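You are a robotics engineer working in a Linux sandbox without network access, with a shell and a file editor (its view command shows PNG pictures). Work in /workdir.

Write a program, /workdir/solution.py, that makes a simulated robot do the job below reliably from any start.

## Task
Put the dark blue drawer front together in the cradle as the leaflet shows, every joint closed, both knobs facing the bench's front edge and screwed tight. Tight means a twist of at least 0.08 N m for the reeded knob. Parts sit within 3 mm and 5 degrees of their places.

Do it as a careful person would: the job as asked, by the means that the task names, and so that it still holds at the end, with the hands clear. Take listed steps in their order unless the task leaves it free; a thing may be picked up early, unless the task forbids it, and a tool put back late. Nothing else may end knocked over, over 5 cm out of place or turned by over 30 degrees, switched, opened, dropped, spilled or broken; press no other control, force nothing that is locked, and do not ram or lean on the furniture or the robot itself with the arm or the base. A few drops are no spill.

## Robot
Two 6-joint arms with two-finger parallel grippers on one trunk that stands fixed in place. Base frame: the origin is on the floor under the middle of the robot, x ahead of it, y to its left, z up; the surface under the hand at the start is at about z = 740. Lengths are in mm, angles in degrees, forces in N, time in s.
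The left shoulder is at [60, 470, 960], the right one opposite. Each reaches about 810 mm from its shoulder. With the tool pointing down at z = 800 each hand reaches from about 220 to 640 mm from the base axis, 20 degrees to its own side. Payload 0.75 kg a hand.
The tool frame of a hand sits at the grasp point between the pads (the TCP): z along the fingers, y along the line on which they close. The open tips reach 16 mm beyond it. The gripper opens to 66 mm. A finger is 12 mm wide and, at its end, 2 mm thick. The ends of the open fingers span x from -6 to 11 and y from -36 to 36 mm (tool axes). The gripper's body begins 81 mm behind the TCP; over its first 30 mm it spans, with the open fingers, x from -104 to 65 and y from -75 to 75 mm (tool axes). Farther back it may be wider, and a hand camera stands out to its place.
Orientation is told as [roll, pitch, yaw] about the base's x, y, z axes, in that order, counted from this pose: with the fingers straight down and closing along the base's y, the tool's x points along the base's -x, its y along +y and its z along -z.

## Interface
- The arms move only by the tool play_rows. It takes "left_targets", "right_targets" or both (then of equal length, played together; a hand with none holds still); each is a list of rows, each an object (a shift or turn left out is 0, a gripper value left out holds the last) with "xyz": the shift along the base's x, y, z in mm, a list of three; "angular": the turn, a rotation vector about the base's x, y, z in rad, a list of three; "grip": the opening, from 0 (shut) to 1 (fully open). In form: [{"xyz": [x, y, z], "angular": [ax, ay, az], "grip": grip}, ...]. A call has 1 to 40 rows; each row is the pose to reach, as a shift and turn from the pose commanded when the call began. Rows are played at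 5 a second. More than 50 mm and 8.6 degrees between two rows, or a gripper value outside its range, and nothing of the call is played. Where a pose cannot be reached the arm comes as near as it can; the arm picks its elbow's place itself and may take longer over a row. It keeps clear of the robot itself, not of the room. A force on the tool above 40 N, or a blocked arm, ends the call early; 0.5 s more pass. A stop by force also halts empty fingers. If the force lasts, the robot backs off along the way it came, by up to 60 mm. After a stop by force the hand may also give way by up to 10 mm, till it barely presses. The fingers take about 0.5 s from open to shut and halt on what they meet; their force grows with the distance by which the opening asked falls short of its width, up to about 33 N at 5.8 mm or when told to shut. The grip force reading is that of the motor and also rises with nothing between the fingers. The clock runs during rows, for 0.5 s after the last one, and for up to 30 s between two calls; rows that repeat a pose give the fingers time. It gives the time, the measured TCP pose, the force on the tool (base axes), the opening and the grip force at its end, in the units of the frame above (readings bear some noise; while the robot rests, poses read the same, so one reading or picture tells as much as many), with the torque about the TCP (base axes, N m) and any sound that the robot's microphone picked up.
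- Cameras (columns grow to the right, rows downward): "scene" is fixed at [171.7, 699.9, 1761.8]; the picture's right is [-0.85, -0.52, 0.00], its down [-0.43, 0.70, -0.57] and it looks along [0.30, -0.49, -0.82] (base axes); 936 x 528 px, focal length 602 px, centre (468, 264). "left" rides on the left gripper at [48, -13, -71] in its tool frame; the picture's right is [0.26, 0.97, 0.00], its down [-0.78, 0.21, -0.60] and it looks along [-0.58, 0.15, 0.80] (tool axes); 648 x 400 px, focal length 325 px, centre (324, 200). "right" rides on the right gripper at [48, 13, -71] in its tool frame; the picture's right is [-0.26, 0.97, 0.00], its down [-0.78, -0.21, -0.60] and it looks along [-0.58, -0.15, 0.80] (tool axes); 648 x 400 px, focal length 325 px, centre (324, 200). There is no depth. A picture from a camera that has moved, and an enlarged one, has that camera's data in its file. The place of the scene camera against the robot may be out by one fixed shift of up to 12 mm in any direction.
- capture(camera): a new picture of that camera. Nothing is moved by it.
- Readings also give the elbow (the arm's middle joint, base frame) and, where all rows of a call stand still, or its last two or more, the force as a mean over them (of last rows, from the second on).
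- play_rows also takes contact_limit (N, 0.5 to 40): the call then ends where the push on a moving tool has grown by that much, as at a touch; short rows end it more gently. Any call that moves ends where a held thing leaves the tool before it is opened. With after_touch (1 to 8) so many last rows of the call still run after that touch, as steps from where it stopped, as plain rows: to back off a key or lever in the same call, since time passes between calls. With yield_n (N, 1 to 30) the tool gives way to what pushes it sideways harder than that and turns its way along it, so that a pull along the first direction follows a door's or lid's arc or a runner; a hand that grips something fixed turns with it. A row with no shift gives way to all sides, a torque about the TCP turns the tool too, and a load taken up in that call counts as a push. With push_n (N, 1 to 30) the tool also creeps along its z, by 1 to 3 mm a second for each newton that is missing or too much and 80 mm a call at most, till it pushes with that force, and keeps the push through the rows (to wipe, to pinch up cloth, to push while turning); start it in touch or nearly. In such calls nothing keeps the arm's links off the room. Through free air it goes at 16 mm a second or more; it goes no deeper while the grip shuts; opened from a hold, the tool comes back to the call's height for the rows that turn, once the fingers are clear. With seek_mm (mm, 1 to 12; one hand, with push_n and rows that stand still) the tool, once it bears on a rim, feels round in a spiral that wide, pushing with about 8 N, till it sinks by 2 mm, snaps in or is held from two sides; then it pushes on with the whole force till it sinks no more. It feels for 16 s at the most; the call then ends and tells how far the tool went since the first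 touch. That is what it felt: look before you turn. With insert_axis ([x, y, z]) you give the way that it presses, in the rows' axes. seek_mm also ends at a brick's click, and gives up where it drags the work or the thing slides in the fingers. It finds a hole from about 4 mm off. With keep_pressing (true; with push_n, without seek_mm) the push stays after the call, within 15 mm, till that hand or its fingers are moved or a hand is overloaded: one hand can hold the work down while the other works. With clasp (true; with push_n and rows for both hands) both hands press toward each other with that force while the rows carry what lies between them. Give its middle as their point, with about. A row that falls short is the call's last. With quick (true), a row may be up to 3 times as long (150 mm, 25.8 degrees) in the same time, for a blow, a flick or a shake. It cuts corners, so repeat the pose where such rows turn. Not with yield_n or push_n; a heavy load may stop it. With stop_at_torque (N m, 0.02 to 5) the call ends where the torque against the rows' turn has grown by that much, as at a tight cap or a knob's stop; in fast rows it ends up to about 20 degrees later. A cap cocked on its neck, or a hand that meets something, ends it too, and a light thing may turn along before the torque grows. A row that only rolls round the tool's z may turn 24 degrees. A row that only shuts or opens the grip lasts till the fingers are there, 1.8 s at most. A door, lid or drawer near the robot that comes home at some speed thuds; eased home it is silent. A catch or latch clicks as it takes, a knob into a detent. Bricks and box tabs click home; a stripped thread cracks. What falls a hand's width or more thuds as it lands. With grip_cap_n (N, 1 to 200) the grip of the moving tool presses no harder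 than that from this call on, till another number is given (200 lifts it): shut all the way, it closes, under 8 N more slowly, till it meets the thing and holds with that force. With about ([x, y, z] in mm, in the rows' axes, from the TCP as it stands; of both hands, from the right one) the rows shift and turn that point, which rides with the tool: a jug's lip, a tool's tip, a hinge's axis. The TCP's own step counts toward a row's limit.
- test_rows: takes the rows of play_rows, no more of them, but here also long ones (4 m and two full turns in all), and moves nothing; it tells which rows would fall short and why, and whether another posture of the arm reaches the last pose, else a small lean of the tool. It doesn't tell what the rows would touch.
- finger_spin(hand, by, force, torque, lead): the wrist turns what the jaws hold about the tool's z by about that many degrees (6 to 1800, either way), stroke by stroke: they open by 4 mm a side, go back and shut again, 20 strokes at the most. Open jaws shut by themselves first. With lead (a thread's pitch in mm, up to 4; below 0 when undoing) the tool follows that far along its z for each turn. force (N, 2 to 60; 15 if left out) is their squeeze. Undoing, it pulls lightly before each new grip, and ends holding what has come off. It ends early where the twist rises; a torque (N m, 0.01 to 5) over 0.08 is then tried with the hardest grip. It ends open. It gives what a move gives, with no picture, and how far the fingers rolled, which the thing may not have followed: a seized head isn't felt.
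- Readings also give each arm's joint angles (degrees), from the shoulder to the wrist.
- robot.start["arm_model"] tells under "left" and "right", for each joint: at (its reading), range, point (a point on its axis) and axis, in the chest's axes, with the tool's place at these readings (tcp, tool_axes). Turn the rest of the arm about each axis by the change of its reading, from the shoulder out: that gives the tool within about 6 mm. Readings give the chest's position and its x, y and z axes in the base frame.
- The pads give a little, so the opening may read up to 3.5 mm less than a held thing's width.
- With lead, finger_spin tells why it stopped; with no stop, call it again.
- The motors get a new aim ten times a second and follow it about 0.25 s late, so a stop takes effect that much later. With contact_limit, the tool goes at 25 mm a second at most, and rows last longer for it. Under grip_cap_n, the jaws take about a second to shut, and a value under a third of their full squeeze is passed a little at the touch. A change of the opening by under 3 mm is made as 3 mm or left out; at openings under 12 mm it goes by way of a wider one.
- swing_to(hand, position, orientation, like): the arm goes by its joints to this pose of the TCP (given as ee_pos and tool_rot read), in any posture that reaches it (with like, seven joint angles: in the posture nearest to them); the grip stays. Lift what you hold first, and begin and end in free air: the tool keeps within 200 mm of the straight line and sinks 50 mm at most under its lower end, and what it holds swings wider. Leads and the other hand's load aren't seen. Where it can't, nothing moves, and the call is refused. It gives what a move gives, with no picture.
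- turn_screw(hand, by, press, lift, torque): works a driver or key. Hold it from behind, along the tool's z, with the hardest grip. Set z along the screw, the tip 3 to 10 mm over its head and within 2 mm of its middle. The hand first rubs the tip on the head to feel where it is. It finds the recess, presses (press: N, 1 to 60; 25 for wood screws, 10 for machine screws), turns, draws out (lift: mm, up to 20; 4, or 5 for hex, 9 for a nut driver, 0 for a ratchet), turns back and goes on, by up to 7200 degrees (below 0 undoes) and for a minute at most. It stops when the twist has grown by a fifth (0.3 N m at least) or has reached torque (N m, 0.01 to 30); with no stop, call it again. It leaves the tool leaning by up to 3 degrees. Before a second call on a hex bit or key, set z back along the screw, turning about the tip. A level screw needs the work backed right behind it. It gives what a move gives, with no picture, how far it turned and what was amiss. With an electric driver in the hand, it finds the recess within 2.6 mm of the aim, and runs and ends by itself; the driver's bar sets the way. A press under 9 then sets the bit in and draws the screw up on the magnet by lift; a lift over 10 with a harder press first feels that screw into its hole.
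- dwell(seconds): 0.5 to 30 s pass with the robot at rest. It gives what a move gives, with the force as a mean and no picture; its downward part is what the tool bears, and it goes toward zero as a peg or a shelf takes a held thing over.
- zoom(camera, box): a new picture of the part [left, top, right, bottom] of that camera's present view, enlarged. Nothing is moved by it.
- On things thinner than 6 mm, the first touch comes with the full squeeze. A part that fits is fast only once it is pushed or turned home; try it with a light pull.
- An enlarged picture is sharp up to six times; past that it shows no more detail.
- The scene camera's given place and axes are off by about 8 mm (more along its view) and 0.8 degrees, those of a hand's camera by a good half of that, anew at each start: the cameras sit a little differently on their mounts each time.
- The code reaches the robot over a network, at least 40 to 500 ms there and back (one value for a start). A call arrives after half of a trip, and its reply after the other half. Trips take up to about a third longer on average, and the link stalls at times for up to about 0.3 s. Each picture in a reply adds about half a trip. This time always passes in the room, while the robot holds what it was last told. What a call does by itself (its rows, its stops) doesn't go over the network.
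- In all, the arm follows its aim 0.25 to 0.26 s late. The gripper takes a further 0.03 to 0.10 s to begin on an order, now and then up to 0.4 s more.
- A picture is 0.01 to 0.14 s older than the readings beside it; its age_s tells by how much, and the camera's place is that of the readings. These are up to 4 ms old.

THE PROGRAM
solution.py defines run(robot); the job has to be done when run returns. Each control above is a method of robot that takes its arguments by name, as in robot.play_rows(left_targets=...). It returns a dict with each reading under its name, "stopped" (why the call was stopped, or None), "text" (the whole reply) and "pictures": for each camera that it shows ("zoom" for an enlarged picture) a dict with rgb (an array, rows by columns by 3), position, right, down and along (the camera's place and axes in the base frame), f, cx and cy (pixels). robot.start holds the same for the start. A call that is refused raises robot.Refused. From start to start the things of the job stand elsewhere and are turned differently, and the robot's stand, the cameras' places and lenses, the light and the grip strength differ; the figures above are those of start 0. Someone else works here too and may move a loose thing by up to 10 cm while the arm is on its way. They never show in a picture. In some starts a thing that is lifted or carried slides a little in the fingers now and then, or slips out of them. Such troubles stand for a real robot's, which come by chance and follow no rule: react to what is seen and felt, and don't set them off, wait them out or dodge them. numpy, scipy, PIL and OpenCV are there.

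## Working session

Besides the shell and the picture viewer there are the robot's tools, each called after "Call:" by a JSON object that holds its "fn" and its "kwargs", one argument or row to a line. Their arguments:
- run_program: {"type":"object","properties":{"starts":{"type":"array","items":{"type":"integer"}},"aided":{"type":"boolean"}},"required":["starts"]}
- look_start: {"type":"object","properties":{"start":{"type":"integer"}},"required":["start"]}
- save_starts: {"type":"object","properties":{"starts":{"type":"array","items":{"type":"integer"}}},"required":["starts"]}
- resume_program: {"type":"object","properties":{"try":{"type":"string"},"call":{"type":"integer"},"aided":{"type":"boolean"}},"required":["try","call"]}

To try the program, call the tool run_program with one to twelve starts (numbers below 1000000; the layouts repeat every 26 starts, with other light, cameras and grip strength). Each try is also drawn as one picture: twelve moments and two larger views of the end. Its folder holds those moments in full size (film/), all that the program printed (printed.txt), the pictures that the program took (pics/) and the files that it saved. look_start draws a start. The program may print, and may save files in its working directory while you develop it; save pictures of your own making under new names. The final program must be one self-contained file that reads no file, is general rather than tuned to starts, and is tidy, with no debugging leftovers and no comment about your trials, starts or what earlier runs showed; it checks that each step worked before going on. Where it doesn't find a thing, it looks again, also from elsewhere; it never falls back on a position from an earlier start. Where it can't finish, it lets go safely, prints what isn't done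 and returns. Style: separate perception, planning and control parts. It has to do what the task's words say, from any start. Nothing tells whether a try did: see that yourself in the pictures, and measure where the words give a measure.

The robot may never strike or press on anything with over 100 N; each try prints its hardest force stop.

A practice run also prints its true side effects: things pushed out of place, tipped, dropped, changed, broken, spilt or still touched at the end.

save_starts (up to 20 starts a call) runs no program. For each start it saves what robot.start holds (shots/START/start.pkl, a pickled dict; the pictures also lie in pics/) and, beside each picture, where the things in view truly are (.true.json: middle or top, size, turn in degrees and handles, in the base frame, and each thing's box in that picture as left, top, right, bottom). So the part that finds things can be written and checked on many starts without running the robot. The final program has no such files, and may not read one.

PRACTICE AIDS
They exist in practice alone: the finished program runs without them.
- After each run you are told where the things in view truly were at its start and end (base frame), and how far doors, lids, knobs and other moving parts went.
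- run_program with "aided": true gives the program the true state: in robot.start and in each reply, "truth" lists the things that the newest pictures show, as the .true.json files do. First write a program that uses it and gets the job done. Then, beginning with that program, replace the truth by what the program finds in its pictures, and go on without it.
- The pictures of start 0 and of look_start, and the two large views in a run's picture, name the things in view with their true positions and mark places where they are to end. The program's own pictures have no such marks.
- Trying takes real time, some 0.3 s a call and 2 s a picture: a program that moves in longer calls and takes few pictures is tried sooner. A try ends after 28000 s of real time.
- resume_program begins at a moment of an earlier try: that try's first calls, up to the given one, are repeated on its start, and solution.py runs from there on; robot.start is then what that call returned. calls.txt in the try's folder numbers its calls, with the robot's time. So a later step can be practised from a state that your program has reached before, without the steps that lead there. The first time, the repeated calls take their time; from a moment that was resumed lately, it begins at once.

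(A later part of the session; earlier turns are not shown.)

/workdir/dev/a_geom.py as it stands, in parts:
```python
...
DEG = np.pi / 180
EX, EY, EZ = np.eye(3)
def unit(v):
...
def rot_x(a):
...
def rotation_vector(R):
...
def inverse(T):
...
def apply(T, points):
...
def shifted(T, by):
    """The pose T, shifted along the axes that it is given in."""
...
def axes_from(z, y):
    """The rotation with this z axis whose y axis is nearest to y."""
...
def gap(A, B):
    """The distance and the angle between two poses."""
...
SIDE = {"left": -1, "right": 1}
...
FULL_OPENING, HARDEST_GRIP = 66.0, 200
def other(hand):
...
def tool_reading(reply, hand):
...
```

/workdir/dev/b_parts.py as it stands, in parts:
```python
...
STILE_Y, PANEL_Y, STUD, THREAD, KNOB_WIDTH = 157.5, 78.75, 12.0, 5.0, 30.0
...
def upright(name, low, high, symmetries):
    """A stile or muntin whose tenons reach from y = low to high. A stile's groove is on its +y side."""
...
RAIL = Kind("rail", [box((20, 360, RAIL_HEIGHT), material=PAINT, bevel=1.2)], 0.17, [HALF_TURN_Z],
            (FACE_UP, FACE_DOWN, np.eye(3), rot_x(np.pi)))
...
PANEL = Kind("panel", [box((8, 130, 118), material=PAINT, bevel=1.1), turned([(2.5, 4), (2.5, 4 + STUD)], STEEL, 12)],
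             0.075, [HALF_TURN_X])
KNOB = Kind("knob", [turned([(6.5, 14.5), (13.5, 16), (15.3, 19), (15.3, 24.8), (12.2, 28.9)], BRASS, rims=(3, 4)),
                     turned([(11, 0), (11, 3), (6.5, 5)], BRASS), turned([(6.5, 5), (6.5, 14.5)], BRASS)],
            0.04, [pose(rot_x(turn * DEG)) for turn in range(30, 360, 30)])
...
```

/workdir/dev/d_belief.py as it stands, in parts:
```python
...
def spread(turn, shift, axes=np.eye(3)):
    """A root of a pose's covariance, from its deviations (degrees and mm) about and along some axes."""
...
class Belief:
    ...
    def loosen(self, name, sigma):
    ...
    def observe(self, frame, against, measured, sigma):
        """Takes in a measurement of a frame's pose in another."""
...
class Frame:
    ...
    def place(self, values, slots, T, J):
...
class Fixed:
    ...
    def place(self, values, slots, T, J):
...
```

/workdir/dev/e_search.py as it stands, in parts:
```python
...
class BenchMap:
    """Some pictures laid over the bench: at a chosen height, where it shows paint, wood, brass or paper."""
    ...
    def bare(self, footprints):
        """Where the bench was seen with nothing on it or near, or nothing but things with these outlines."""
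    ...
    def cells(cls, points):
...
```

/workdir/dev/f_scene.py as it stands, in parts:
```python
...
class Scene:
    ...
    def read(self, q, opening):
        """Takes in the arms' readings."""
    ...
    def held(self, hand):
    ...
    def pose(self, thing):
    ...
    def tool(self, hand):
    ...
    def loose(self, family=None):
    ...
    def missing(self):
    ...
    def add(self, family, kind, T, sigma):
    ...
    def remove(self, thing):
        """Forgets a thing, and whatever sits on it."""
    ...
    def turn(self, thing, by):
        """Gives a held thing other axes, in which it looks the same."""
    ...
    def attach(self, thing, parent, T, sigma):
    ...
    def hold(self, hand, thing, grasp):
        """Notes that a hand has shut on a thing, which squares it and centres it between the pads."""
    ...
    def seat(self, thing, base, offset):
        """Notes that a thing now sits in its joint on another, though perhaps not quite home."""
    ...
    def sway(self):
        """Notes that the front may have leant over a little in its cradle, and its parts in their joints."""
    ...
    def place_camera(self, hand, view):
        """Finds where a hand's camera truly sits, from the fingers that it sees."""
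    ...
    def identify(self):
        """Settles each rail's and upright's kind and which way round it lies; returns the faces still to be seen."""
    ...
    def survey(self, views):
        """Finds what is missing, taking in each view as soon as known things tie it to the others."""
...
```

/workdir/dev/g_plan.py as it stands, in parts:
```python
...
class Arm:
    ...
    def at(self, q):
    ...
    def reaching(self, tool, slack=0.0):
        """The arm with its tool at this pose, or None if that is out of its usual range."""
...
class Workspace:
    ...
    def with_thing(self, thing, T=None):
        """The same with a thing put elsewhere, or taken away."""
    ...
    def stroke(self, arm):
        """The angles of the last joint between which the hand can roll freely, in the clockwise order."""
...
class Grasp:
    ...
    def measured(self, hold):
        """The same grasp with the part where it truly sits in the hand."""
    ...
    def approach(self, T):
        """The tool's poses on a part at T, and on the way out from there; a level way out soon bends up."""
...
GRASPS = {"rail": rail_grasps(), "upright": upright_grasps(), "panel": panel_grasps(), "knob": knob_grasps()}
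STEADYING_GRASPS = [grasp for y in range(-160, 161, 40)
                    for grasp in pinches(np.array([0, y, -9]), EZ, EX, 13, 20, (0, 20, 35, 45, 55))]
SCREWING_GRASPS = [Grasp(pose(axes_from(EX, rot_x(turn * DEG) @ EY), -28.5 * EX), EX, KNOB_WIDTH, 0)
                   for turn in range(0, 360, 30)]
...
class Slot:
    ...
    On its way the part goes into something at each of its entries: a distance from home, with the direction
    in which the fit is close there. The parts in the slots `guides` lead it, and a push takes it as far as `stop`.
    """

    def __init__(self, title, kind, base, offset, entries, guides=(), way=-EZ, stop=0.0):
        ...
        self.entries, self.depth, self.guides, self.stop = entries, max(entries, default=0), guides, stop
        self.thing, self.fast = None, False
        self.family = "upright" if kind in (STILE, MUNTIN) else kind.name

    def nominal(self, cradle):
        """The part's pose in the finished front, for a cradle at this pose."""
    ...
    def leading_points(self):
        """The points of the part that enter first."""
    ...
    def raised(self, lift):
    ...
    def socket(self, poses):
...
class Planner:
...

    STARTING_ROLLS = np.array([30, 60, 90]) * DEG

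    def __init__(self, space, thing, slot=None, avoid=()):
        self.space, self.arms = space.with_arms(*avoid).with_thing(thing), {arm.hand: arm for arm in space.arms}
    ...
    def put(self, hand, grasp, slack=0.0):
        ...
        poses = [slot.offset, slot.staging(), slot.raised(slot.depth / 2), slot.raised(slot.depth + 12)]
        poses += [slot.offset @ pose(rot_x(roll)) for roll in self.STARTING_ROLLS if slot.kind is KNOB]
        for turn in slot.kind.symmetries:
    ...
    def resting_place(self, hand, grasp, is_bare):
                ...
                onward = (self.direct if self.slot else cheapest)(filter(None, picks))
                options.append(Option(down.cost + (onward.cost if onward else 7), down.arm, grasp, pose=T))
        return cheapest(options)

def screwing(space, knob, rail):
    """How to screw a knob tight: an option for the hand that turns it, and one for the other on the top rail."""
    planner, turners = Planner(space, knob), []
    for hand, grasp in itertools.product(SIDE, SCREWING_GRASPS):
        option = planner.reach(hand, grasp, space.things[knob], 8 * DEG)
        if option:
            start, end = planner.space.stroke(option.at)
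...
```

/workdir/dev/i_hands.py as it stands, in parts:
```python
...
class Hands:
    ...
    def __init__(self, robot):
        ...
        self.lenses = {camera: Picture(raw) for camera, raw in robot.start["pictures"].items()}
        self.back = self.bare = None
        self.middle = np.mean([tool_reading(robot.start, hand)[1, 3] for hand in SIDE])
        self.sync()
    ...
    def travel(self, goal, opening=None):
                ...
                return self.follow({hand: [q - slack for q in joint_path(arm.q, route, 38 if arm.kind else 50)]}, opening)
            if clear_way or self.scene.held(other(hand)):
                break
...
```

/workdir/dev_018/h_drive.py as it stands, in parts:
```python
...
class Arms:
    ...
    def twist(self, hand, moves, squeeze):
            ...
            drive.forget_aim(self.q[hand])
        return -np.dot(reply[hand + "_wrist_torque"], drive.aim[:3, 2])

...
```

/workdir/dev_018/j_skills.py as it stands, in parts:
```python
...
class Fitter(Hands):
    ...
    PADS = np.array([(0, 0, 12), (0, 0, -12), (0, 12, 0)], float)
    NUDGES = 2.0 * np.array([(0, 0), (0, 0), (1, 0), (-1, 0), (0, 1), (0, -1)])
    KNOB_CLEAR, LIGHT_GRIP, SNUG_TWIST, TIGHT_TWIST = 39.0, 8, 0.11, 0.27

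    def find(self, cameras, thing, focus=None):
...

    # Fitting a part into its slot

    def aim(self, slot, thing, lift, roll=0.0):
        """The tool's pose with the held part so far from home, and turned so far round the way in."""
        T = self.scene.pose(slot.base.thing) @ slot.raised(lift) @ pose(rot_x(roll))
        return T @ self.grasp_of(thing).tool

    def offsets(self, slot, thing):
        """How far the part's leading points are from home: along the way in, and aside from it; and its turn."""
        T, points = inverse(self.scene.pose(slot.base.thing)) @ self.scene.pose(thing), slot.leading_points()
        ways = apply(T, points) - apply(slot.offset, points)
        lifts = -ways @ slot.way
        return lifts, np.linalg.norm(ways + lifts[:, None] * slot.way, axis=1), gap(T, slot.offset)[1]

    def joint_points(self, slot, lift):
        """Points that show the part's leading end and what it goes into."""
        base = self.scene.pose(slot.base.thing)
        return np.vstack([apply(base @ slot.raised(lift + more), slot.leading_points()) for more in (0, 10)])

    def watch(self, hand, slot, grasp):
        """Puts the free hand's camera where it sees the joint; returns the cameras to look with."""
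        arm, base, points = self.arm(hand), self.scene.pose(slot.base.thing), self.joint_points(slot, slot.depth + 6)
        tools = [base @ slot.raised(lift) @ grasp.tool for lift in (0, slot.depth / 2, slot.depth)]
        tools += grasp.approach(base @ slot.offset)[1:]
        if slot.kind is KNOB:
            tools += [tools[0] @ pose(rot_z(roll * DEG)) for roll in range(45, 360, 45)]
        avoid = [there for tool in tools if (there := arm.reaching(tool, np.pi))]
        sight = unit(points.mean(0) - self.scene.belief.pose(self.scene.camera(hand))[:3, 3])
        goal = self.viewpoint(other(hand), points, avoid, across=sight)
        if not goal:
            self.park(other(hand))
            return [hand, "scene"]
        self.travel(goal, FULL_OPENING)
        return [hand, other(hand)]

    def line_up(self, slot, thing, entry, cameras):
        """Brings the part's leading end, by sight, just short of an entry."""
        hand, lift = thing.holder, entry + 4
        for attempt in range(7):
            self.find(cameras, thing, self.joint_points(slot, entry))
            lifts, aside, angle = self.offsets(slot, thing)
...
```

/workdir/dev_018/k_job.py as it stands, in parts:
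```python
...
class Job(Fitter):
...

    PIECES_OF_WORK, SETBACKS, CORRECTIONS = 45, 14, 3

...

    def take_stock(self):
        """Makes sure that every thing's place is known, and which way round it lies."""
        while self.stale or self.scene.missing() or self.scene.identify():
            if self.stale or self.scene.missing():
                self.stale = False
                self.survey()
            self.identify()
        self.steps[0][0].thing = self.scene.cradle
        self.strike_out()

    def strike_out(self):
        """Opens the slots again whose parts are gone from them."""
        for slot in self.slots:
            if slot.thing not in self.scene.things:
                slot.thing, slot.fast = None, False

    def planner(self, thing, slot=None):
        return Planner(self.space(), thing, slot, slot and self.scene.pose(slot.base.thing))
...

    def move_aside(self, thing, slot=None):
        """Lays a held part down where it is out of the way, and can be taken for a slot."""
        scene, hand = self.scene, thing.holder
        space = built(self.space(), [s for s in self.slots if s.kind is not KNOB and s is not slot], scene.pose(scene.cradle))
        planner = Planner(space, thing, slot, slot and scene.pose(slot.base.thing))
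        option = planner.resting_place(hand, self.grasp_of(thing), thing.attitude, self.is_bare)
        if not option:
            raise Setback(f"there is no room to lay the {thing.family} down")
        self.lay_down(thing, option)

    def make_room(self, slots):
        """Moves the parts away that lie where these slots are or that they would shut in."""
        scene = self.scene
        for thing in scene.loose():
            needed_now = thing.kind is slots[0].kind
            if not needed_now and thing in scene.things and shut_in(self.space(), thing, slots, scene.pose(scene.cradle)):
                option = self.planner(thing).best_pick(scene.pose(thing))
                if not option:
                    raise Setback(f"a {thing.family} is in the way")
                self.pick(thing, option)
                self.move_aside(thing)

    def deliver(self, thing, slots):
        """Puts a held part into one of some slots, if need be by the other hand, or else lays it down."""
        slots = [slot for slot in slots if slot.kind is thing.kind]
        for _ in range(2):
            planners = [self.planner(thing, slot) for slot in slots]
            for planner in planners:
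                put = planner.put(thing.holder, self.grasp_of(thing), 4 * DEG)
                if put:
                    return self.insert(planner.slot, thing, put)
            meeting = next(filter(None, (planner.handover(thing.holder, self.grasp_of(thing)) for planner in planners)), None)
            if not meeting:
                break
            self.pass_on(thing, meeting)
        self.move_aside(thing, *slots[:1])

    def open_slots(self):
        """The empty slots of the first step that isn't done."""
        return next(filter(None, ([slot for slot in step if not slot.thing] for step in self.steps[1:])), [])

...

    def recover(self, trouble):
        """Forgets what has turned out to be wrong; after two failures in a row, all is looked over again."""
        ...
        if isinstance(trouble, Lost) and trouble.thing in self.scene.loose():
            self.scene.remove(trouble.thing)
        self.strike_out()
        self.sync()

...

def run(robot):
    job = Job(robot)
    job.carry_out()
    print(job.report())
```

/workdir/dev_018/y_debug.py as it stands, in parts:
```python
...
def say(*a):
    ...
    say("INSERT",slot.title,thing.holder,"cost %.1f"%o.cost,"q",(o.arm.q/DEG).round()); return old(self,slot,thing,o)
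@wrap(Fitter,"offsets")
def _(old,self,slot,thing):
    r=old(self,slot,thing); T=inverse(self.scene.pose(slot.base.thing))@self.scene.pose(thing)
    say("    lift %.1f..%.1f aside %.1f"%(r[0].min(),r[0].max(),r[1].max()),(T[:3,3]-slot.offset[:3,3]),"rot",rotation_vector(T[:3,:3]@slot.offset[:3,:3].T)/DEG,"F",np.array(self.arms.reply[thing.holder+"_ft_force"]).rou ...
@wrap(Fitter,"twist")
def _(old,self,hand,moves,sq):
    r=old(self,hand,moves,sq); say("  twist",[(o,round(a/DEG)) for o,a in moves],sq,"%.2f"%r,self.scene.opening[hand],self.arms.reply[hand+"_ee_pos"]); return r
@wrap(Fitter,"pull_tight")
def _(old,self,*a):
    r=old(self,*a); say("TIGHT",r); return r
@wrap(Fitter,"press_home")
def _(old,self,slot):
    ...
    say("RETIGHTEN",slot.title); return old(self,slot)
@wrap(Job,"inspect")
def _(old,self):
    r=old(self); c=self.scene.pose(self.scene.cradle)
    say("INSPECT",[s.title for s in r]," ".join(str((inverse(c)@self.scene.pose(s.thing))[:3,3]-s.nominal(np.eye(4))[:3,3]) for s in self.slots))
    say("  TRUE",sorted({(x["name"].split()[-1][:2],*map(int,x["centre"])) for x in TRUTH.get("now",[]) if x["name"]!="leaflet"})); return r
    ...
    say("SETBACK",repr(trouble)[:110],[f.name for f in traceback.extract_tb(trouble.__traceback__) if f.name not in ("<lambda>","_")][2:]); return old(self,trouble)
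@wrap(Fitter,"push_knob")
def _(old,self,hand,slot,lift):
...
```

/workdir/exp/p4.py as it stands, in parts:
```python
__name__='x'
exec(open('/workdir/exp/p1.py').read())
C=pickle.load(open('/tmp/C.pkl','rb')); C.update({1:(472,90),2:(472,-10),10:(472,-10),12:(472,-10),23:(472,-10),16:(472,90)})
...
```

```bash
cd /workdir; cat > /tmp/e1.py <<'EOF'
import sys; sys.path.insert(0,'/workdir/exp')
from ed import *
sub('h_drive.py','''        return -np.dot(reply[hand + "_wrist_torque"], drive.aim[:3, 2])''','''        return -np.dot(reply[hand + "_wrist_torque"], tool_reading(reply, hand)[:3, 2])''')
sub('i_hands.py','''        self.back = self.bare = None
''','''        self.back = self.bare = self.steadying = None
''')
sub('i_hands.py','''            if clear_way or self.scene.held(other(hand)):''','''            if clear_way or self.scene.held(other(hand)) or self.steadying == other(hand):''')
sub('j_skills.py','''    NUDGES = 2.0 * np.array([(0, 0), (0, 0), (1, 0), (-1, 0), (0, 1), (0, -1)])
    KNOB_CLEAR, LIGHT_GRIP, SNUG_TWIST, TIGHT_TWIST = 39.0, 8, 0.11, 0.27
''','''    KNOB_CLEAR, LIGHT_GRIP, STEADYING_PUSH = 39.0, 8, 12.0
    SNUG_TWIST, LASTING_TWIST, TIGHT_TWIST = 0.1, 0.17, 0.27
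''')
between('j_skills.py','    # Fitting a part into its slot',None,'''    # Fitting a part into its slot

    def aim(self, slot, thing, lift, nudge=0.0, roll=0.0):
        """The tool's pose with the held part so far from home, shifted by the nudge and turned round the way in."""
        T = slot.socket(self.scene.pose) @ shifted(slot.raised(lift), nudge) @ pose(rot_x(roll))
        return T @ self.grasp_of(thing).tool

    def offsets(self, slot, thing, nudge=0.0):
        """How far the part's leading points are from home: along the way in, and aside from it; and its turn."""
        T, points = inverse(slot.socket(self.scene.pose)) @ self.scene.pose(thing), slot.leading_points()
        ways = apply(T, points) - apply(slot.offset, points) - nudge
        lifts = -ways @ slot.way
        return lifts, np.linalg.norm(ways + lifts[:, None] * slot.way, axis=1), gap(T, slot.offset)[1]

    def joint_points(self, slot, lift):
        """Points that show the part's leading end and what it goes into."""
        base = self.scene.pose(slot.base.thing)
        return np.vstack([apply(base @ slot.raised(lift + more), slot.leading_points()) for more in (0, 10)])

    def watch(self, hand, slot, grasp):
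        """Puts the free hand's camera where it sees the joint; returns the cameras to look with."""
        arm, base, points = self.arm(hand), self.scene.pose(slot.base.thing), self.joint_points(slot, slot.depth + 6)
        tools = [base @ slot.raised(lift) @ grasp.tool for lift in (0, slot.depth / 2, slot.depth)]
        tools += grasp.approach(base @ slot.offset)[1:]
        tools += [base @ slot.offset @ pose(rot_x(roll)) @ grasp.tool for roll in slot.rolls]
        avoid = [there for tool in tools if (there := arm.reaching(tool, np.pi))]
        sight = unit(points.mean(0) - arm.reaching(tools[2], np.pi).tool @ self.scene.belief.values[hand + " camera"][:3, 3])
        goal = self.viewpoint(other(hand), points, avoid, across=EX if len(slot.guides) == 3 else sight)
        if not goal:
            self.park(other(hand))
            return [hand, "scene"]
        self.travel(goal, FULL_OPENING)
        return [hand, other(hand)]

    def line_up(self, slot, thing, entry, nudge, cameras):
        """Brings the part's leading end, by sight, just short of an entry."""
        for attempt in range(6):
            points = apply(self.scene.belief.values[thing.name], slot.leading_points())
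            self.settle(thing.holder, self.aim(slot, thing, entry + 3.5, nudge), points, 0.7, slot.way)
            self.find(cameras, thing, self.joint_points(slot, entry))
            lifts, aside, angle = self.offsets(slot, thing, nudge)
            if aside.max() < 0.9 + 0.2 * attempt and angle < (1.5 + 0.3 * attempt) * DEG and lifts.max() < entry + 7:
                return

    def push(self, slot, thing, lift, nudge, force):
        """Moves the part on to so far from home, and presses there with a force."""
        way = self.scene.pose(slot.base.thing)[:3, :3] @ slot.way
        self.press(thing.holder, self.aim(slot, thing, lift, nudge), force * way)
        return self.offsets(slot, thing)[0]

    def step_in(self, slot, thing, entry, nudge):
        """Takes the part gently a little past an entry."""
        if self.push(slot, thing, entry - 4.5, nudge, 0).max() > entry - 2.5:
            self.push(slot, thing, entry - 4.5, nudge, 3)

    def push_home(self, slot, thing, force):
        """Pushes the part to its stop, harder where it sticks, and presses it there with a force."""
        lift, extra = self.offsets(slot, thing)[0].mean(), 0
        while extra < 15:
            target = max(lift - 16, slot.stop)
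            before, lift = lift, self.push(slot, thing, target, 0, extra + force * (target == 0)).mean()
            if lift < slot.stop + 2:
                break
            extra += 5 * (before - lift < 2)

    def draw_back(self, slot, thing, lift):
        """Draws a held part straight back till it is so far from home."""
        way = self.scene.pose(slot.base.thing)[:3, :3] @ slot.way * (self.offsets(slot, thing)[0].min() - lift)
        self.glide(thing.holder, shifted(self.scene.tool(thing.holder), way), stride=8)

    def enter(self, slot, thing, cameras):
        """Takes a held part as far into its slot as it goes without being turned, and looks after each step."""
        nudges, pushes, entry = {entry: slot.nudges(entry) for entry in slot.entries}, 0, slot.depth
        while True:
            self.scene.sway()
            self.find(cameras, thing, self.joint_points(slot, entry))
            lift = self.offsets(slot, thing)[0].max()
            entry = max((entry for entry in slot.entries if lift > entry - 1.8), default=0)
            if pushes and lift < slot.stop + 2 + 0.6 * pushes:
                return
            if pushes == 3 or entry and not nudges[entry]:
                raise Setback(f"the {slot.title} won't go in")
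            if entry:
                nudge = nudges[entry].pop(0)
                self.line_up(slot, thing, entry, nudge, cameras)
                self.step_in(slot, thing, entry, nudge)
            else:
                pushes += 1
                self.push_home(slot, thing, 5 * pushes)

    def stand_up(self, slot, thing, cameras):
        """Brings a rail that is home and still held, and the front with it, to where it belongs in the cradle."""
        scene, hand = self.scene, thing.holder
        self.ease(hand)
        for _ in range(3):
            home = slot.nominal(scene.pose(scene.cradle))
            if abs(apply(inverse(home), scene.pose(thing)[:3, 3])[0]) < 0.8:
                break
            self.settle(hand, home @ self.grasp_of(thing).tool, self.PADS, 0.6, EZ)
            scene.sway()
            self.find(cameras, thing)

    def fit(self, slot, thing, cameras):
        """Brings a part that is held before or in its slot home, and lets go of it."""
        scene, hand = self.scene, thing.holder
        try:
            self.enter(slot, thing, cameras)
            if slot.kind is KNOB:
                self.glide(hand, *(self.aim(slot, thing, slot.stop, roll=roll) for roll in slot.rolls), stride=25, free=False)
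            elif slot.kind is RAIL:
                self.stand_up(slot, thing, cameras)
        except Setback:
            if self.grips(hand):
                self.draw_back(slot, thing, slot.depth + 14)
                raise
            if self.offsets(slot, thing)[0].mean() > min(slot.entries) - 4:
                raise
        grasp, T = self.grasp_of(thing), scene.pose(thing)
        scene.seat(thing, slot.base.thing, inverse(scene.pose(slot.base.thing)) @ slot.socket(scene.pose) @ slot.raised(slot.stop))
        slot.thing = thing
        self.ease(hand)
        self.open_and_leave(hand, grasp, T)
        scene.sway()
        self.find(cameras, thing)
        if slot.kind is not KNOB:
            self.check_home(slot)

    def check_home(self, slot):
        lifts, aside, angle = self.offsets(slot, slot.thing)
        if lifts.mean() > 2.5 or lifts.max() > 4 or aside.max() > 4 or angle > 4 * DEG:
            raise Setback(f"the {slot.title} isn't home")
        self.scene.belief.observe(slot.thing.frame, slot.base.thing.frame, slot.offset, spread((0.3, 1.5, 0.7), (2.5, 0.6, 0.5)))
        slot.fast = True

    def insert(self, slot, thing, put):
        """Takes a held part to its slot and puts it in."""
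        hand = thing.holder
        self.scene.turn(thing, inverse(put.turn))
        self.travel(put.arm)
        self.find([hand], thing)
        self.glide(hand, self.aim(slot, thing, slot.depth + 12))
        self.fit(slot, thing, self.watch(hand, slot, self.grasp_of(thing)))

    def reseat(self, slot):
        """Takes hold of a part that doesn't sit right in its slot, and brings it home."""
        thing = slot.thing
        option = Planner(self.space(), thing, slot).regrasp(self.scene.pose(thing))
        if not option:
            raise Setback(f"the {slot.title} is out of reach")
        hand = option.arm.hand
        self.travel(option.arm, option.grasp.opening)
        cameras = self.watch(hand, slot, option.grasp)
        self.close_on(hand, thing, option.grasp, cameras)
        self.scene.hold(hand, thing, option.grasp)
        slot.thing = None
        self.sync()
        self.fit(slot, thing, cameras)

    # Screwing a knob tight

    def centre_on(self, hand, slot):
        """Measures a knob on its stud and puts the open fingers round it; returns how far it is from home."""
        scene, knob = self.scene, slot.thing
        self.grip(hand, self.KNOB_CLEAR)
        scene.sway()
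        scene.belief.loosen(knob.name, spread((0, 0.7, 0.7), (1, 0.3, 0.3)))
        self.find([hand], knob)
        axes = axes_from(scene.pose(slot.base.thing)[:3, 0], scene.tool(hand)[:3, 1])
        self.settle(hand, pose(axes, apply(scene.pose(knob), -KNOB_GRIP * EX)), self.PADS, 0.9)
        return self.offsets(slot, knob)[0].mean()

    def twist(self, hand, moves, squeeze):
        torque = self.arms.twist(hand, moves, squeeze)
        self.sync()
        return torque

    def run_down(self, hand, start, end):
        """Turns a knob by a few light strokes while the hand stays centred; returns their number, and if it got stiff."""
        centre = self.scene.tool(hand)[:3, 3]
        for count in range(1, 6):
            torque = self.twist(hand, [(self.KNOB_CLEAR, start), (0, end)], self.LIGHT_GRIP)
            stiff = torque > self.SNUG_TWIST or self.scene.opening[hand] < 20
            if stiff or np.linalg.norm(self.scene.tool(hand)[:3, 3] - centre) > 2.5:
                break
        return count, stiff

    def pull_tight(self, hand, start):
        """Turns a knob on by small steps with the hardest grip; True once it bears a twist that shows it tight."""
        torques = []
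        self.twist(hand, [(self.KNOB_CLEAR, start)], HARDEST_GRIP)
        for angle in np.arange(1, 10) * 1.1 * DEG:
            torques.append(self.twist(hand, [(0, start + SIDE[hand] * angle)], HARDEST_GRIP))
            if min(torques[-2:]) > self.SNUG_TWIST and len(torques) > 1 and torques[-1] > self.TIGHT_TWIST:
                return True
        return np.mean(torques[-5:]) > self.LASTING_TWIST

    def screw(self, hand, slot):
        """Screws the knob that the hand is at down its stud and tight."""
        strokes, stiff = 0, False
        while strokes < 45:
            lift = self.centre_on(hand, slot)
            start, end = self.space().stroke(self.arm(hand))
            if lift < 2.5 and (stiff or lift < 0.6 or strokes > 20) and self.pull_tight(hand, start):
                slot.fast = True
                return
            if lift > THREAD - 0.3:
                self.grip(hand, 0)
                self.glide(hand, self.scene.tool(hand) @ pose(None, (lift - THREAD + 2) * EZ), free=False)
            count, stiff = self.run_down(hand, start, end)
            strokes += count
        raise Setback(f"the {slot.title} doesn't get tight")

    def steady(self, option, rail, cameras):
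        """Takes hold of the top rail, stands the front upright and holds it down."""
        scene, hand = self.scene, option.arm.hand
        self.travel(option.arm, option.grasp.opening)
        scene.sway()
        self.close_on(hand, rail.thing, option.grasp, cameras)
        self.steadying = hand
        target = tool = rail.nominal(scene.pose(scene.cradle)) @ option.grasp.tool
        self.settle(hand, tool, self.PADS, 0.8, EZ)
        for _ in range(3):
            self.press(hand, target, -self.STEADYING_PUSH * EZ)
            miss = (scene.tool(hand) - tool)[:3, 3] * (1, 1, 0)
            if np.linalg.norm(miss) < 1.2:
                break
            target = shifted(target, -miss)
        scene.sway()

    def release(self, option, rail):
        """Takes the steadying hand off the top rail, and leaves the front upright."""
        hand, home = option.arm.hand, rail.nominal(self.scene.pose(self.scene.cradle))
        self.steadying = None
        try:
            self.ease(hand)
            self.settle(hand, home @ option.grasp.tool, self.PADS, 0.8, EZ)
        finally:
            self.open_and_leave(hand, option.grasp, home)
        self.scene.sway()

    def tighten(self, slot, rail):
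        """Screws a knob tight that sits on its stud, while the other hand steadies the front if it can."""
        scene, knob = self.scene, slot.thing
        turner, holder = screwing(self.space(), knob, rail.thing)
        if not turner:
            raise Setback(f"the {slot.title} is out of reach")
        hand = turner.arm.hand
        self.travel(turner.arm, self.KNOB_CLEAR)
        try:
            if holder:
                self.steady(holder, rail, [other(hand), hand])
                if np.abs(self.arm(hand).q - turner.arm.q).max() > 5 * DEG:
                    self.travel(turner.arm, self.KNOB_CLEAR)
            self.find([hand], knob)
            self.glide(hand, turner.grasp.approach(scene.pose(slot.base.thing) @ slot.raised(THREAD))[1])
            try:
                self.screw(hand, slot)
            finally:
                T = scene.pose(knob)
                self.open_and_leave(hand, turner.grasp.measured(inverse(scene.tool(hand)) @ T), T)
        finally:
            if self.steadying:
                self.release(holder, rail)
''')
sub('j_skills.py','''        sight = unit(points.mean(0) - arm.reaching(tools[2], np.pi).tool @ self.scene.belief.values[hand + " camera"][:3, 3])
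''','''        sight = unit(points.mean(0) - (tools[2] @ self.scene.belief.values[hand + " camera"])[:3, 3])
''')
sub('g_plan.py','''    STARTING_ROLLS = np.array([30, 60, 90]) * DEG

''','')
sub('g_plan.py','''for roll in self.STARTING_ROLLS if slot.kind is KNOB]''','for roll in slot.rolls]')
sub('g_plan.py','''        self.thing, self.fast = None, False
''','''        self.thing, self.fast, self.rolls = None, False, [roll * DEG for roll in (30, 60, 90) if kind is KNOB]
''')
sub('g_plan.py','''    in which the fit is close there. The parts in the slots `guides` lead it, and a push takes it as far as `stop`.
''','''    in which the fit is close there. The parts in the slots `guides` lead it, a push takes it as far as `stop`,
    and a knob is then started on its thread by way of `rolls`.
''')
sub('g_plan.py','-28.5 * EX','-KNOB_GRIP * EX')
sub('g_plan.py','''STEADYING_GRASPS = ''','''KNOB_GRIP = 28.5
STEADYING_GRASPS = ''')
sub('g_plan.py','''def screwing(space, knob, rail):
    """How to screw a knob tight: an option for the hand that turns it, and one for the other on the top rail."""
    planner, turners = Planner(space, knob), []
    for hand, grasp in itertools.product(SIDE, SCREWING_GRASPS):
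        option = planner.reach(hand, grasp, space.things[knob], 8 * DEG)
''','''def screwing(space, slot, rail):
    """How to screw a slot's knob tight: an option for the hand that turns it, and one for the other on the top rail."""
    planner, turners = Planner(space, slot.thing), []
    for hand, grasp in itertools.product(SIDE, SCREWING_GRASPS):
        option = planner.reach(hand, grasp, space.things[slot.base.thing] @ slot.raised(THREAD / 2), 8 * DEG)
''')
sub('j_skills.py','screwing(self.space(), knob, rail.thing)','screwing(self.space(), slot, rail.thing)')

between('k_job.py','    PIECES_OF_WORK,','    def take_stock','''    PIECES_OF_WORK, SETBACKS, CORRECTIONS = 70, 16, 5

    def __init__(self, robot):
        super().__init__(robot)
        self.steps = assembly()
        self.slots, self.top = [slot for step in self.steps[1:] for slot in step], self.steps[-2][0]
        self.failures, self.corrections, self.stale, self.faults, self.moved = 0, 0, False, [], set()
        for hand in SIDE:
            self.scene.place_camera(hand, self.scene.view(hand, robot.start["pictures"][hand]))

''')
between('k_job.py','    def planner','    def recover','''    def move_aside(self, thing, slot=None):
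        """Lays a held part down where it can be taken for a slot, or else where it is out of the way."""
        space, cradle = self.space(), self.scene.pose(self.scene.cradle)
        if not slot:
            space = built(space, [slot for slot in self.slots if slot.kind is not KNOB], cradle)
        option = Planner(space, thing, slot).resting_place(thing.holder, self.grasp_of(thing), self.is_bare)
        if not option:
            raise Setback(f"there is no room to lay the {thing.family} down")
        self.moved.add(thing)
        self.lay_down(thing, option)

    def clear_away(self, things):
        """Moves the first of some loose parts that can be taken out of the way; False if none can."""
        for thing in things:
            option = Planner(self.space(), thing).best_pick(self.scene.pose(thing))
            if option:
                self.pick(thing, option)
                self.move_aside(thing)
                return True
        return False

    def fill(self, slots):
        """Fills one of some slots, unless a part first has to be moved away that they would shut in."""
        scene, space, kind = self.scene, self.space(), slots[0].kind
        trapped = [thing for thing in scene.loose()
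                   if thing not in self.moved and shut_in(space, thing, slots, scene.pose(scene.cradle))]
        parts = [thing for thing in trapped if thing.kind is kind][:1]
        stuck = [thing for thing in trapped if thing not in parts]
        if self.clear_away(stuck):
            return
        parts = parts or [thing for thing in scene.loose() if thing.kind is kind]
        options = [Option(option.cost, option.arm, option.grasp, slot=slot, thing=thing)
                   for slot, thing in itertools.product(slots, parts)
                   if (option := Planner(space, thing, slot).best_pick(scene.pose(thing)))]
        choice = cheapest(options)
        if stuck or not choice:
            if self.clear_away(part for thing in stuck or parts for part in obstacles(space, thing)):
                return
        if not choice:
            raise Setback(f"no part for the {slots[0].title} can be taken")
        self.pick(choice.thing, choice)
        self.deliver(choice.thing, sorted(slots, key=lambda slot: slot is not choice.slot))

    def deliver(self, thing, slots):
        """Puts a held part into one of some slots, if need be by the other hand, or else lays it down."""
        slots = [slot for slot in slots if slot.kind is thing.kind and not slot.thing]
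        for _ in range(2):
            planners = [Planner(self.space(), thing, slot) for slot in slots]
            for planner in planners:
                put = planner.put(thing.holder, self.grasp_of(thing), 4 * DEG)
                if put:
                    return self.insert(planner.slot, thing, put)
            meeting = next(filter(None, (planner.handover(thing.holder, self.grasp_of(thing)) for planner in planners)), None)
            if not meeting:
                break
            self.pass_on(thing, meeting)
        self.move_aside(thing, *slots[:1])

    def next_slots(self):
        """The slots of the first step that aren't done."""
        return next(filter(None, ([slot for slot in step if not slot.fast] for step in self.steps[1:])), [])

    def inspect(self):
        """Looks at the whole front from both ends; returns the slots whose joints gape or whose parts are out of place."""
        scene, slots = self.scene, [slot for slot in self.slots if slot.thing]
        cradle = scene.pose(scene.cradle)
        for hand, s in SIDE.items():
            points = apply(cradle, list(itertools.product([-12], (-60 * s, -180 * s), (35, 120, 200))))
            goal = self.viewpoint(hand, points, facing=unit((-1, -1.2 * s, 0.7)), nearest=220)
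            self.travel(goal, FULL_OPENING) if goal else self.park(hand)
        scene.sway()
        for slot in slots:
            scene.belief.loosen(slot.thing.name, spread(0.4, 0.6))
        self.expect([self.view(hand) for hand in SIDE], self.top.thing)
        cradle, faults = scene.pose(scene.cradle), []
        for slot in slots:
            distance, angle = gap(scene.pose(slot.thing), slot.nominal(cradle) @ slot.free_turn(scene.pose(slot.thing), cradle))
            gaping = slot.kind is RAIL and self.offsets(slot, slot.thing)[0].max() > 2
            if gaping or slots == self.slots and (distance > (2 if slot.kind is RAIL else 2.7) or angle > 4 * DEG):
                faults.append(slot)
        return faults

    def advance(self):
        """Does the next piece of work; returns whether there is none left."""
        for hand in SIDE:
            if self.scene.held(hand):
                self.deliver(self.scene.held(hand), self.next_slots() if self.failures < 3 else [])
                return False
        self.take_stock()
        slots = self.next_slots()
        slack = next((slot for slot in slots if slot.thing), None)
        if self.faults is None and self.top.fast:
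            self.faults = self.inspect()
            if self.faults and self.corrections < self.CORRECTIONS:
                self.corrections += 1
                self.top.fast, self.faults = False, None
        elif slack and slack.kind is KNOB:
            self.faults = None
            self.tighten(slack, self.top)
        elif slack:
            self.reseat(slack)
        elif slots:
            self.fill(slots)
        else:
            return True
        return False

''')
sub('k_job.py','''            distance, angle = gap(scene.pose(slot.thing), slot.nominal(cradle) @ slot.free_turn(scene.pose(slot.thing), cradle))
''','''            distance, angle = gap(scene.pose(slot.thing), slot.nominal(cradle))
''')
# debug layer
between('y_debug.py','@wrap(Fitter,"offsets")','@wrap(Fitter,"twist")','''@wrap(Fitter,"offsets")
def _(old,self,slot,thing,*a):
    r=old(self,slot,thing,*a); K=slot.socket(self.scene.pose); T=inverse(K)@self.scene.pose(thing); B=inverse(self.scene.pose(self.scene.cradle))@K
    say("    lift %.1f..%.1f aside %.1f"%(r[0].min(),r[0].max(),r[1].max()),(T[:3,3]-slot.offset[:3,3]),"rot",rotation_vector(T[:3,:3]@slot.offset[:3,:3].T)/DEG,"lean %.1f"%(np.arcsin(B[0,2])/DEG),"F",np.array(self.arms.reply[thing.holder+"_ft_force"]).round() if thing.holder else ""); return r
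@wrap(Fitter,"step_in")
def _(old,self,slot,thing,entry,nudge):
    say("  STEP",slot.title,entry,nudge); return old(self,slot,thing,entry,nudge)
@wrap(Fitter,"push_home")
def _(old,self,slot,thing,force):
    say("  PUSH",slot.title,force); return old(self,slot,thing,force)
''')
between('y_debug.py','@wrap(Fitter,"press_home")','@wrap(Job,"inspect")','''@wrap(Fitter,"reseat")
def _(old,self,slot):
    say("RESEAT",slot.title); return old(self,slot)
@wrap(Fitter,"tighten")
def _(old,self,slot,rail):
    say("TIGHTEN",slot.title); return old(self,slot,rail)
@wrap(Fitter,"steady")
def _(old,self,o,rail,cams):
    say("STEADY",o.arm.hand,gd(o.grasp),"cost %.1f"%o.cost); old(self,o,rail,cams); S=self.scene; h=o.arm.hand
    say("  steady miss",(S.tool(h)-rail.nominal(S.pose(S.cradle))@o.grasp.tool)[:3,3],"F",self.arms.reply[h+"_ft_force"])
''')
sub('y_debug.py','''for s in self.slots))''','''for s in self.slots if s.thing))''')
between('y_debug.py','@wrap(Fitter,"push_knob")',None,'''@wrap(Fitter,"centre_on")
def _(old,self,hand,slot):
    r=old(self,hand,slot); S=self.scene; say("  knob lift %.1f at"%r,apply(inverse(slot.nominal(S.pose(S.cradle))),S.pose(slot.thing)[:3,3]),"true",sorted({(x["name"].split()[-1][:2],*map(int,x["centre"])) for x in TRUTH.get("now",[]) if x["name"].split()[-1] in ("panel","knob","rail")}),"F other",self.arms.reply[other(hand)+"_ft_force"]); return r
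def upgrade(job):
    """Brings a job that was saved by older code up to date."""
    if not hasattr(job,"top"):
        new=assembly()
        for a,b in zip(sum(job.steps,[]),sum(new,[])): b.thing,b.fast=a.thing,getattr(a,"fast",bool(a.thing))
        job.steps=new; job.slots=[s for st in new[1:] for s in st]; job.top=new[-2][0]; job.faults=[]; job.moved=set(); job.steadying=None
        for t in job.scene.things:
            if t.grasp: t.grasp.planned=True
    for k,v in dict(failures=0,corrections=0,stale=False).items(): job.__dict__.setdefault(k,v)
    return job
''')
open('/workdir/dev/z_run.py','w').write('''def run(robot):
    import traceback
    robot,job=restore(robot)
    try:
        job=upgrade(job or Job(robot)); job.SETBACKS=7; job.PIECES_OF_WORK=36
        job.carry_out(); say("END",job.report()); print(job.report())
    except Exception:
        say("CRASH",traceback.format_exc()[-900:]); print(traceback.format_exc().strip().split("\\n")[-1]); checkpoint(job)
''')
EOF
python3 /tmp/e1.py; cat exp/p4.py; ls runs/018_start{0,2,4,9,10,13,17,20}/state* | sed 's/runs.018_//' | tr '\n' ' '
```

```text
__name__='x'
exec(open('/workdir/exp/p1.py').read())
C=pickle.load(open('/tmp/C.pkl','rb')); C.update({1:(472,90),2:(472,-10),10:(472,-10),12:(472,-10),23:(472,-10),16:(472,90)})
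for s in map(int,sys.argv[1:]):
    t0=time.time()
    th=true_things(s); c=np.array(C[s]); c=np.round((c-(22,40))/50)*50+(22,40)
    back=free_depth(th,np.zeros((0,3)))
    th={t:T for t,T in th.items() if t.kind is KNOB}; knobs=list(th)
    cr=Thing('cradle','cradle',CRADLE); th[cr]=pose(None,(*c,740))
    arms=[Arm(h,joint_angles(h,pose(TOOL_DOWN,(280,-SIDE[h]*470,1020))),np.zeros(3),66) for h in SIDE]
    W=Workspace(th,arms,back,c[1]); steps=assembly(); steps[0][0].thing=cr
    W=built(W,[sl for st in steps[1:-1] for sl in st],th[cr]); o=[]
    for slot in steps[-1]:
        P=Planner(W,knobs[0],slot,slot.base.nominal(th[cr]))
        for h in SIDE:
            b=cheapest(p for (hh,g),p in P.puts.items() if hh==h)
            if b:
                a=P.arms[h].reaching(P.base@slot.offset@b.turn@b.grasp.tool); r=np.array(P.space.stroke(a.holding(38)))/DEG
            o.append('%s<-%s %s'%(slot.title[0],h[0],b and '%.1f q%s %s'%(b.cost,(b.arm.q/DEG).round().astype(int),r.round().astype(int))))
    for k in knobs:
        P=Planner(W,k); pk=[p for p in P.picks(th[k]) if p.grasp.cost==0]
        o.append('%s:%s'%(th[k][:2,3].astype(int),{p.arm.hand[0]:round(p.cost,1) for p in pk[::-1]}))
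    print(s,c,' | '.join(o).replace('np.float64',''),flush=True)
start0/state0076_t106.10.pkl start0/state0105_t150.20.pkl start0/state0136_t196.10.pkl start0/state0144_t215.20.pkl start0/state0187_t278.60.pkl start0/state0229_t338.20.pkl start0/state0232_t346.30.pkl start0/state0308_t447.10.pkl start0/state0366_t529.50.pkl start0/state0495_t739.70.pkl start0/state0513_t773.50.pkl start0/state0522_t787.00.pkl start0/state0532_t807.50.pkl start0/state0550_t838.20.pkl start0/state0568_t867.30.pkl start0/state0577_t875.70.pkl start0/state0587_t893.30.pkl start0/state0605_t918.20.pkl start0/state0623_t946.30.pkl start0/state0642_t976.00.pkl start0/state0660_t1003.20.pkl start0/state0679_t1037.50.pkl start0/state0698_t1072.80.pkl start0/state0717_t1106.20.pkl start0/state0736_t1136.10.pkl start10/state0062_t88.90.pkl start10/state0093_t137.20.pkl start10/state0142_t214.90.pkl start10/state0172_t255.70.pkl start10/state0224_t323.80.pkl start10/state0291_t406.10.pkl start10/state0342_t471.90.pkl start10/state0433_t641.30.pkl start10/state0447_t673.90.pkl start10/state0503_t793.10.pkl start10/state0519_t821.00.pkl start10/state0534_t843.00.pkl start10/state0549_t865.00.pkl start13/state0081_t109.00.pkl start13/state0110_t151.20.pkl start13/state0154_t206.90.pkl start13/state0195_t278.90.pkl start13/state0198_t281.30.pkl start13/state0201_t283.60.pkl start17/state0074_t147.30.pkl start17/state0102_t201.10.pkl start17/state0132_t262.20.pkl start17/state0162_t319.00.pkl start17/state0206_t405.40.pkl start17/state0260_t497.50.pkl start17/state0275_t529.80.pkl start17/state0290_t559.50.pkl start17/state0305_t589.40.pkl start2/state0028_t46.30.pkl start20/state0060_t72.60.pkl start20/state0107_t143.30.pkl start20/state0165_t220.70.pkl start20/state0198_t264.80.pkl start20/state0207_t285.10.pkl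 start4/state0056_t85.40.pkl start4/state0086_t133.00.pkl start4/state0144_t211.50.pkl start4/state0174_t259.00.pkl start4/state0221_t325.60.pkl start4/state0230_t337.90.pkl start9/state0049_t75.10.pkl start9/state0076_t115.60.pkl start9/state0112_t171.20.pkl start9/state0141_t216.40.pkl start9/state0184_t281.40.pkl start9/state0246_t377.80.pkl start9/state0299_t473.00.pkl start9/state0379_t642.70.pkl start9/state0399_t675.10.pkl start9/state0418_t716.20.pkl start9/state0436_t744.10.pkl start9/state0454_t771.90.pkl start9/state0472_t804.00.pkl start9/state0490_t830.40.pkl start9/state0508_t857.20.pkl start9/state0526_t884.70.pkl start9/state0544_t913.90.pkl start9/state0562_t944.30.pkl start9/state0580_t971.50.pkl start9/state0598_t1005.80.pkl start9/state0616_t1033.00.pkl start9/state0634_t1062.00.pkl start9/state0652_t1090.80.pkl start9/state0670_t1118.10.pkl start9/state0689_t1154.40.pkl 
```

```bash
cd /workdir; cat > exp/q1.py <<'EOF'
# what would the job do next from a checkpoint (no motion; picks are taken as done)
import sys; sys.path.insert(0,'/workdir/exp')
from off import *
class Stop(Exception): pass
def stop(name,fmt):
    def f(self,*a): print('  ',name,fmt(self,*a)); raise Stop
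    setattr(Fitter if hasattr(Fitter,name) else Job,name,f)
stop('lay_down',lambda s,t,o:(t.name,o.pose[:3,3].round(),'cost %.1f'%o.cost)); stop('insert',lambda s,sl,t,o:(sl.title,t.holder,'%.1f'%o.cost))
stop('pass_on',lambda s,t,o:(t.name,'%.1f'%o.cost)); stop('survey',lambda s:''); stop('reseat',lambda s,sl:sl.title); stop('inspect',lambda s:'')
def tight(self,slot,rail):
    a,b=screwing(self.space(),slot,rail.thing); return slot.title,a and (a.arm.hand,'%.1f'%a.cost,(a.at.q/DEG).round()),b and (gd(b.grasp),'%.1f'%b.cost)
stop('tighten',tight)
def pick(self,t,o):
    print('   pick',t.name,self.scene.pose(t)[:3,3].round(),o.arm.hand,gd(o.grasp),'%.1f'%o.cost); S=self.scene; t.holder,t.grasp=o.arm.hand,o.grasp; S.attach(t,S.tools[t.holder],o.grasp.hold,spread(1,1))
Fitter.pick=pick
Job.advance=Job.advance.__closure__[1].cell_contents if False else Job.advance
G['checkpoint']=lambda job:None
import off; off.checkpoint=lambda job:None
for a in sys.argv[1:]:
    s,n=a.split('/'); f=glob.glob('/workdir/runs/%s_start%s/state%s*'%(os.environ.get('RUN','018'),s,n))[0]; job=upgrade(loads(open(f,'rb').read())); job.failures=0; job.stale=False
    if os.environ.get('BARE'):
        for t in job.scene.loose():
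            if t.kind is not PANEL: pass
        job.bare[BenchMap.cells(np.array([[280.,0]]))[0,0]:BenchMap.cells(np.array([[420.,0]]))[0,0],200:330]=1
    print(a,[t.name for t in job.scene.things if t.holder]); t0=time.time()
    try: job.advance()
    except Stop: pass
    except Setback as e: print('   SETBACK',e)
    print('   %.1fs'%(time.time()-t0))
EOF
python3 exp/q1.py 2/0028 4/0230 20/0207 13/0201 17/0074 17/0260 10/0503 0/0495; BARE=1 python3 exp/q1.py 9/0418 0/0532
```

```text
2/0028 ['panel 22']
   lay_down ('panel 22', array([ 417., -557.,  744.]), 'cost 0.2')
   1.3s
4/0230 ['panel 46']
   insert ('left panel', 'right', '0.2')
   0.0s
20/0207 ['panel 21']
   insert ('right panel', 'right', '0.1')
   0.0s
13/0201 ['upright 97']
   insert ('muntin', 'right', '0.1')
   0.0s
17/0074 []
   pick upright 30 [518. 450. 750.] left w45 at[-10.  -0. -17.] z[1.  0.  0.3] x[ 0.3  0.  -1. ] 0.3
   insert ('left stile', 'left', '0.1')
   4.2s
17/0260 []
   SETBACK no part for the top rail can be taken
   0.3s
10/0503 []
   tighten ('left knob', None, None)
   0.0s
0/0495 []
   pick knob 56 [ 460. -125.  739.] right w30 at[-29.  -5.   0.] z[ 0.8  0.6 -0. ] x[-0.6  0.8 -0. ] 6.5
   lay_down ('knob 56', array([ 297., -109.,  740.]), 'cost 1.8')
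   3.5s
9/0418 []
   pick knob 55 [ 427. -285.  741.] right w30 at[-29.  -0.  -0.] z[1. 0. 0.] x[0. 0. 1.] 6.0
   lay_down ('knob 55', array([324., -29., 740.]), 'cost 1.0')
   2.4s
0/0532 []
   pick knob 56 [ 476. -419.  739.] right w30 at[-29.  -0.  -0.] z[1. 0. 0.] x[ 0.  0. -1.] 6.0
   lay_down ('knob 56', array([322., -36., 740.]), 'cost 0.9')
   3.1s
```

```bash
cd /workdir; cat > /tmp/e1.py <<'EOF'
import sys; sys.path.insert(0,'/workdir/exp')
from ed import *
sub('g_plan.py','''def screwing(space, slot, rail):
    """How to screw a slot's knob tight: an option for the hand that turns it, and one for the other on the top rail."""
    planner, turners = Planner(space, slot.thing), []
    for hand, grasp in itertools.product(SIDE, SCREWING_GRASPS):
        option = planner.reach(hand, grasp, space.things[slot.base.thing] @ slot.raised(THREAD / 2), 8 * DEG)
''','''def screwing(space, slot, rail, cradle):
    """How to screw a slot's knob tight: an option for the hand that turns it, and one for the other on the top rail."""
    panel = slot.base.nominal(cradle)
    planner, turners = Planner(space.with_thing(slot.base.thing, panel), slot.thing), []
    for hand, grasp in itertools.product(SIDE, SCREWING_GRASPS):
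        option = planner.reach(hand, grasp, panel @ slot.raised(THREAD / 2), 8 * DEG)
''')
sub('j_skills.py','screwing(self.space(), slot, rail.thing)','screwing(self.space(), slot, rail.thing, scene.pose(scene.cradle))')
sub('g_plan.py','''                options.append(Option(down.cost + (onward.cost if onward else 7), down.arm, grasp, pose=T))''',
'''                cost = down.cost + (onward.cost if onward else 7) + abs(place[1]) / 800
                options.append(Option(cost, down.arm, grasp, pose=T))''')
sub('k_job.py','''            if gaping or slots == self.slots and (distance > (2 if slot.kind is RAIL else 2.7) or angle > 4 * DEG):''',
'''            if gaping or angle > 4 * DEG or distance > (6 if self.next_slots() else 2 if slot.kind is RAIL else 2.7):''')
sub('k_job.py','''        self.take_stock()
        slots = self.next_slots()
        slack = next((slot for slot in slots if slot.thing), None)
        if self.faults is None''','''        slots = self.next_slots()
        slack = next((slot for slot in slots if slot.thing), None)
        if self.stale or self.scene.missing() or self.scene.identify():
            self.take_stock()
        elif self.faults is None''')
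between('k_job.py','    def take_stock','    def strike_out','''    def take_stock(self):
        """Finds every thing's place, and which way round it lies."""
        if self.stale or self.scene.missing():
            self.stale = False
            self.survey()
        self.identify()

''')
sub('k_job.py','''        """Opens the slots again whose parts are gone from them."""
''','''        """Opens the slots again whose parts are gone from them."""
        self.steps[0][0].thing = self.scene.cradle
''')
sub('k_job.py','''        for hand in SIDE:
            if self.scene.held(hand):
                self.deliver(''','''        self.strike_out()
        for hand in SIDE:
            if self.scene.held(hand):
                self.deliver(''')
sub('k_job.py','''            self.scene.remove(trouble.thing)
        self.strike_out()
''','''            self.scene.remove(trouble.thing)
''')
EOF
python3 /tmp/e1.py; sed -i 's/screwing(self.space(),slot,rail.thing)/screwing(self.space(),slot,rail.thing,self.scene.pose(self.scene.cradle))/' exp/q1.py; python3 exp/q1.py 10/0503; grep -H "left the tool\|thud" runs/*/log.txt | cut -c1-260; cat exp/s1.py
```

```text
10/0503 []
   tighten ('left knob', ('left', '1.2', array([  67.,   52.,   95., -109.,   78.,   89.])), ('w20 at[  0.   5. -12.] z[ 0.  -0.3  0.9] x[ 0.  -0.9 -0.3]', '1.1'))
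   0.3s
runs/012_start8/log.txt:[73 110]   ! play_rows stopped in row 10 (left hand): the held thing left the tool; the commanded pose is now the measured one | stopped in row 10 (left hand): the held thing left the tool; the commanded pose is now the measured one
runs/015_start7/log.txt:[406 758]   ! play_rows stopped in row 2 (left hand): the held thing left the tool; the commanded pose is now the measured one | stopped in row 2 (left hand): the held thing left the tool; the commanded pose is now the measured one
runs/018_start0/log.txt:[144 215]   ! play_rows stopped in row 5 (left hand): the held thing left the tool; the commanded pose is now the measured one | stopped in row 5 (left hand): the held thing left the tool; the commanded pose is now the measured one
runs/018_start0/log.txt:[447 652]   ! play_rows stopped in row 14 (left hand): the held thing left the tool; the commanded pose is now the measured one | stopped in row 14 (left hand): the held thing left the tool; the commanded pose is now the measured one
runs/018_start10/log.txt:[406 610]   ! play_rows stopped in row 16 (right hand): the held thing left the tool; the commanded pose is now the measured one | stopped in row 16 (right hand): the held thing left the tool; the commanded pose is now the measured one
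runs/018_start10/log.txt:[423 630]   ! play_rows stopped in row 10 (right hand): the held thing left the tool; the commanded pose is now the measured one | stopped in row 10 (right hand): the held thing left the tool; the commanded pose is now the measured one
runs/018_start12/log.txt:[540 775]   ! play_rows stopped in row 16 (right hand): the held thing left the tool; the commanded pose is now the measured one | stopped in row 16 (right hand): the held thing left the tool; the commanded pose is now the measured one
runs/018_start6/log.txt:[97 154]   ! play_rows stopped in row 14 (left hand): the held thing left the tool; the commanded pose is now the measured one | stopped in row 14 (left hand): the held thing left the tool; the commanded pose is now the measured one
import sys; sys.path.insert(0,'/workdir/exp')
from off import *
S,V,_=load(sys.argv[1]); s=int(sys.argv[1].split('start')[1].split('/')[0])
old=Scene._try
def tr(self,views,family,kind,T):
    r=old(self,views,family,kind,T); print('  try',len(views),family,T[:3,3].round(),'->',r[2][:3,3].round(),'%.2f'%r[0]); return r
if len(sys.argv)>2: Scene._try=tr
t0=time.time(); tied=S.survey(V); print(len(tied),len(V),'%.1fs'%(time.time()-t0),compare(S,s),S.missing())
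f=S.fit(tied,S.things,False); print([(t.name,'%.2f/%d'%f.support(t.frame)) for t in S.things])
sheet([draw(S,[v]) for v in V],3)
```

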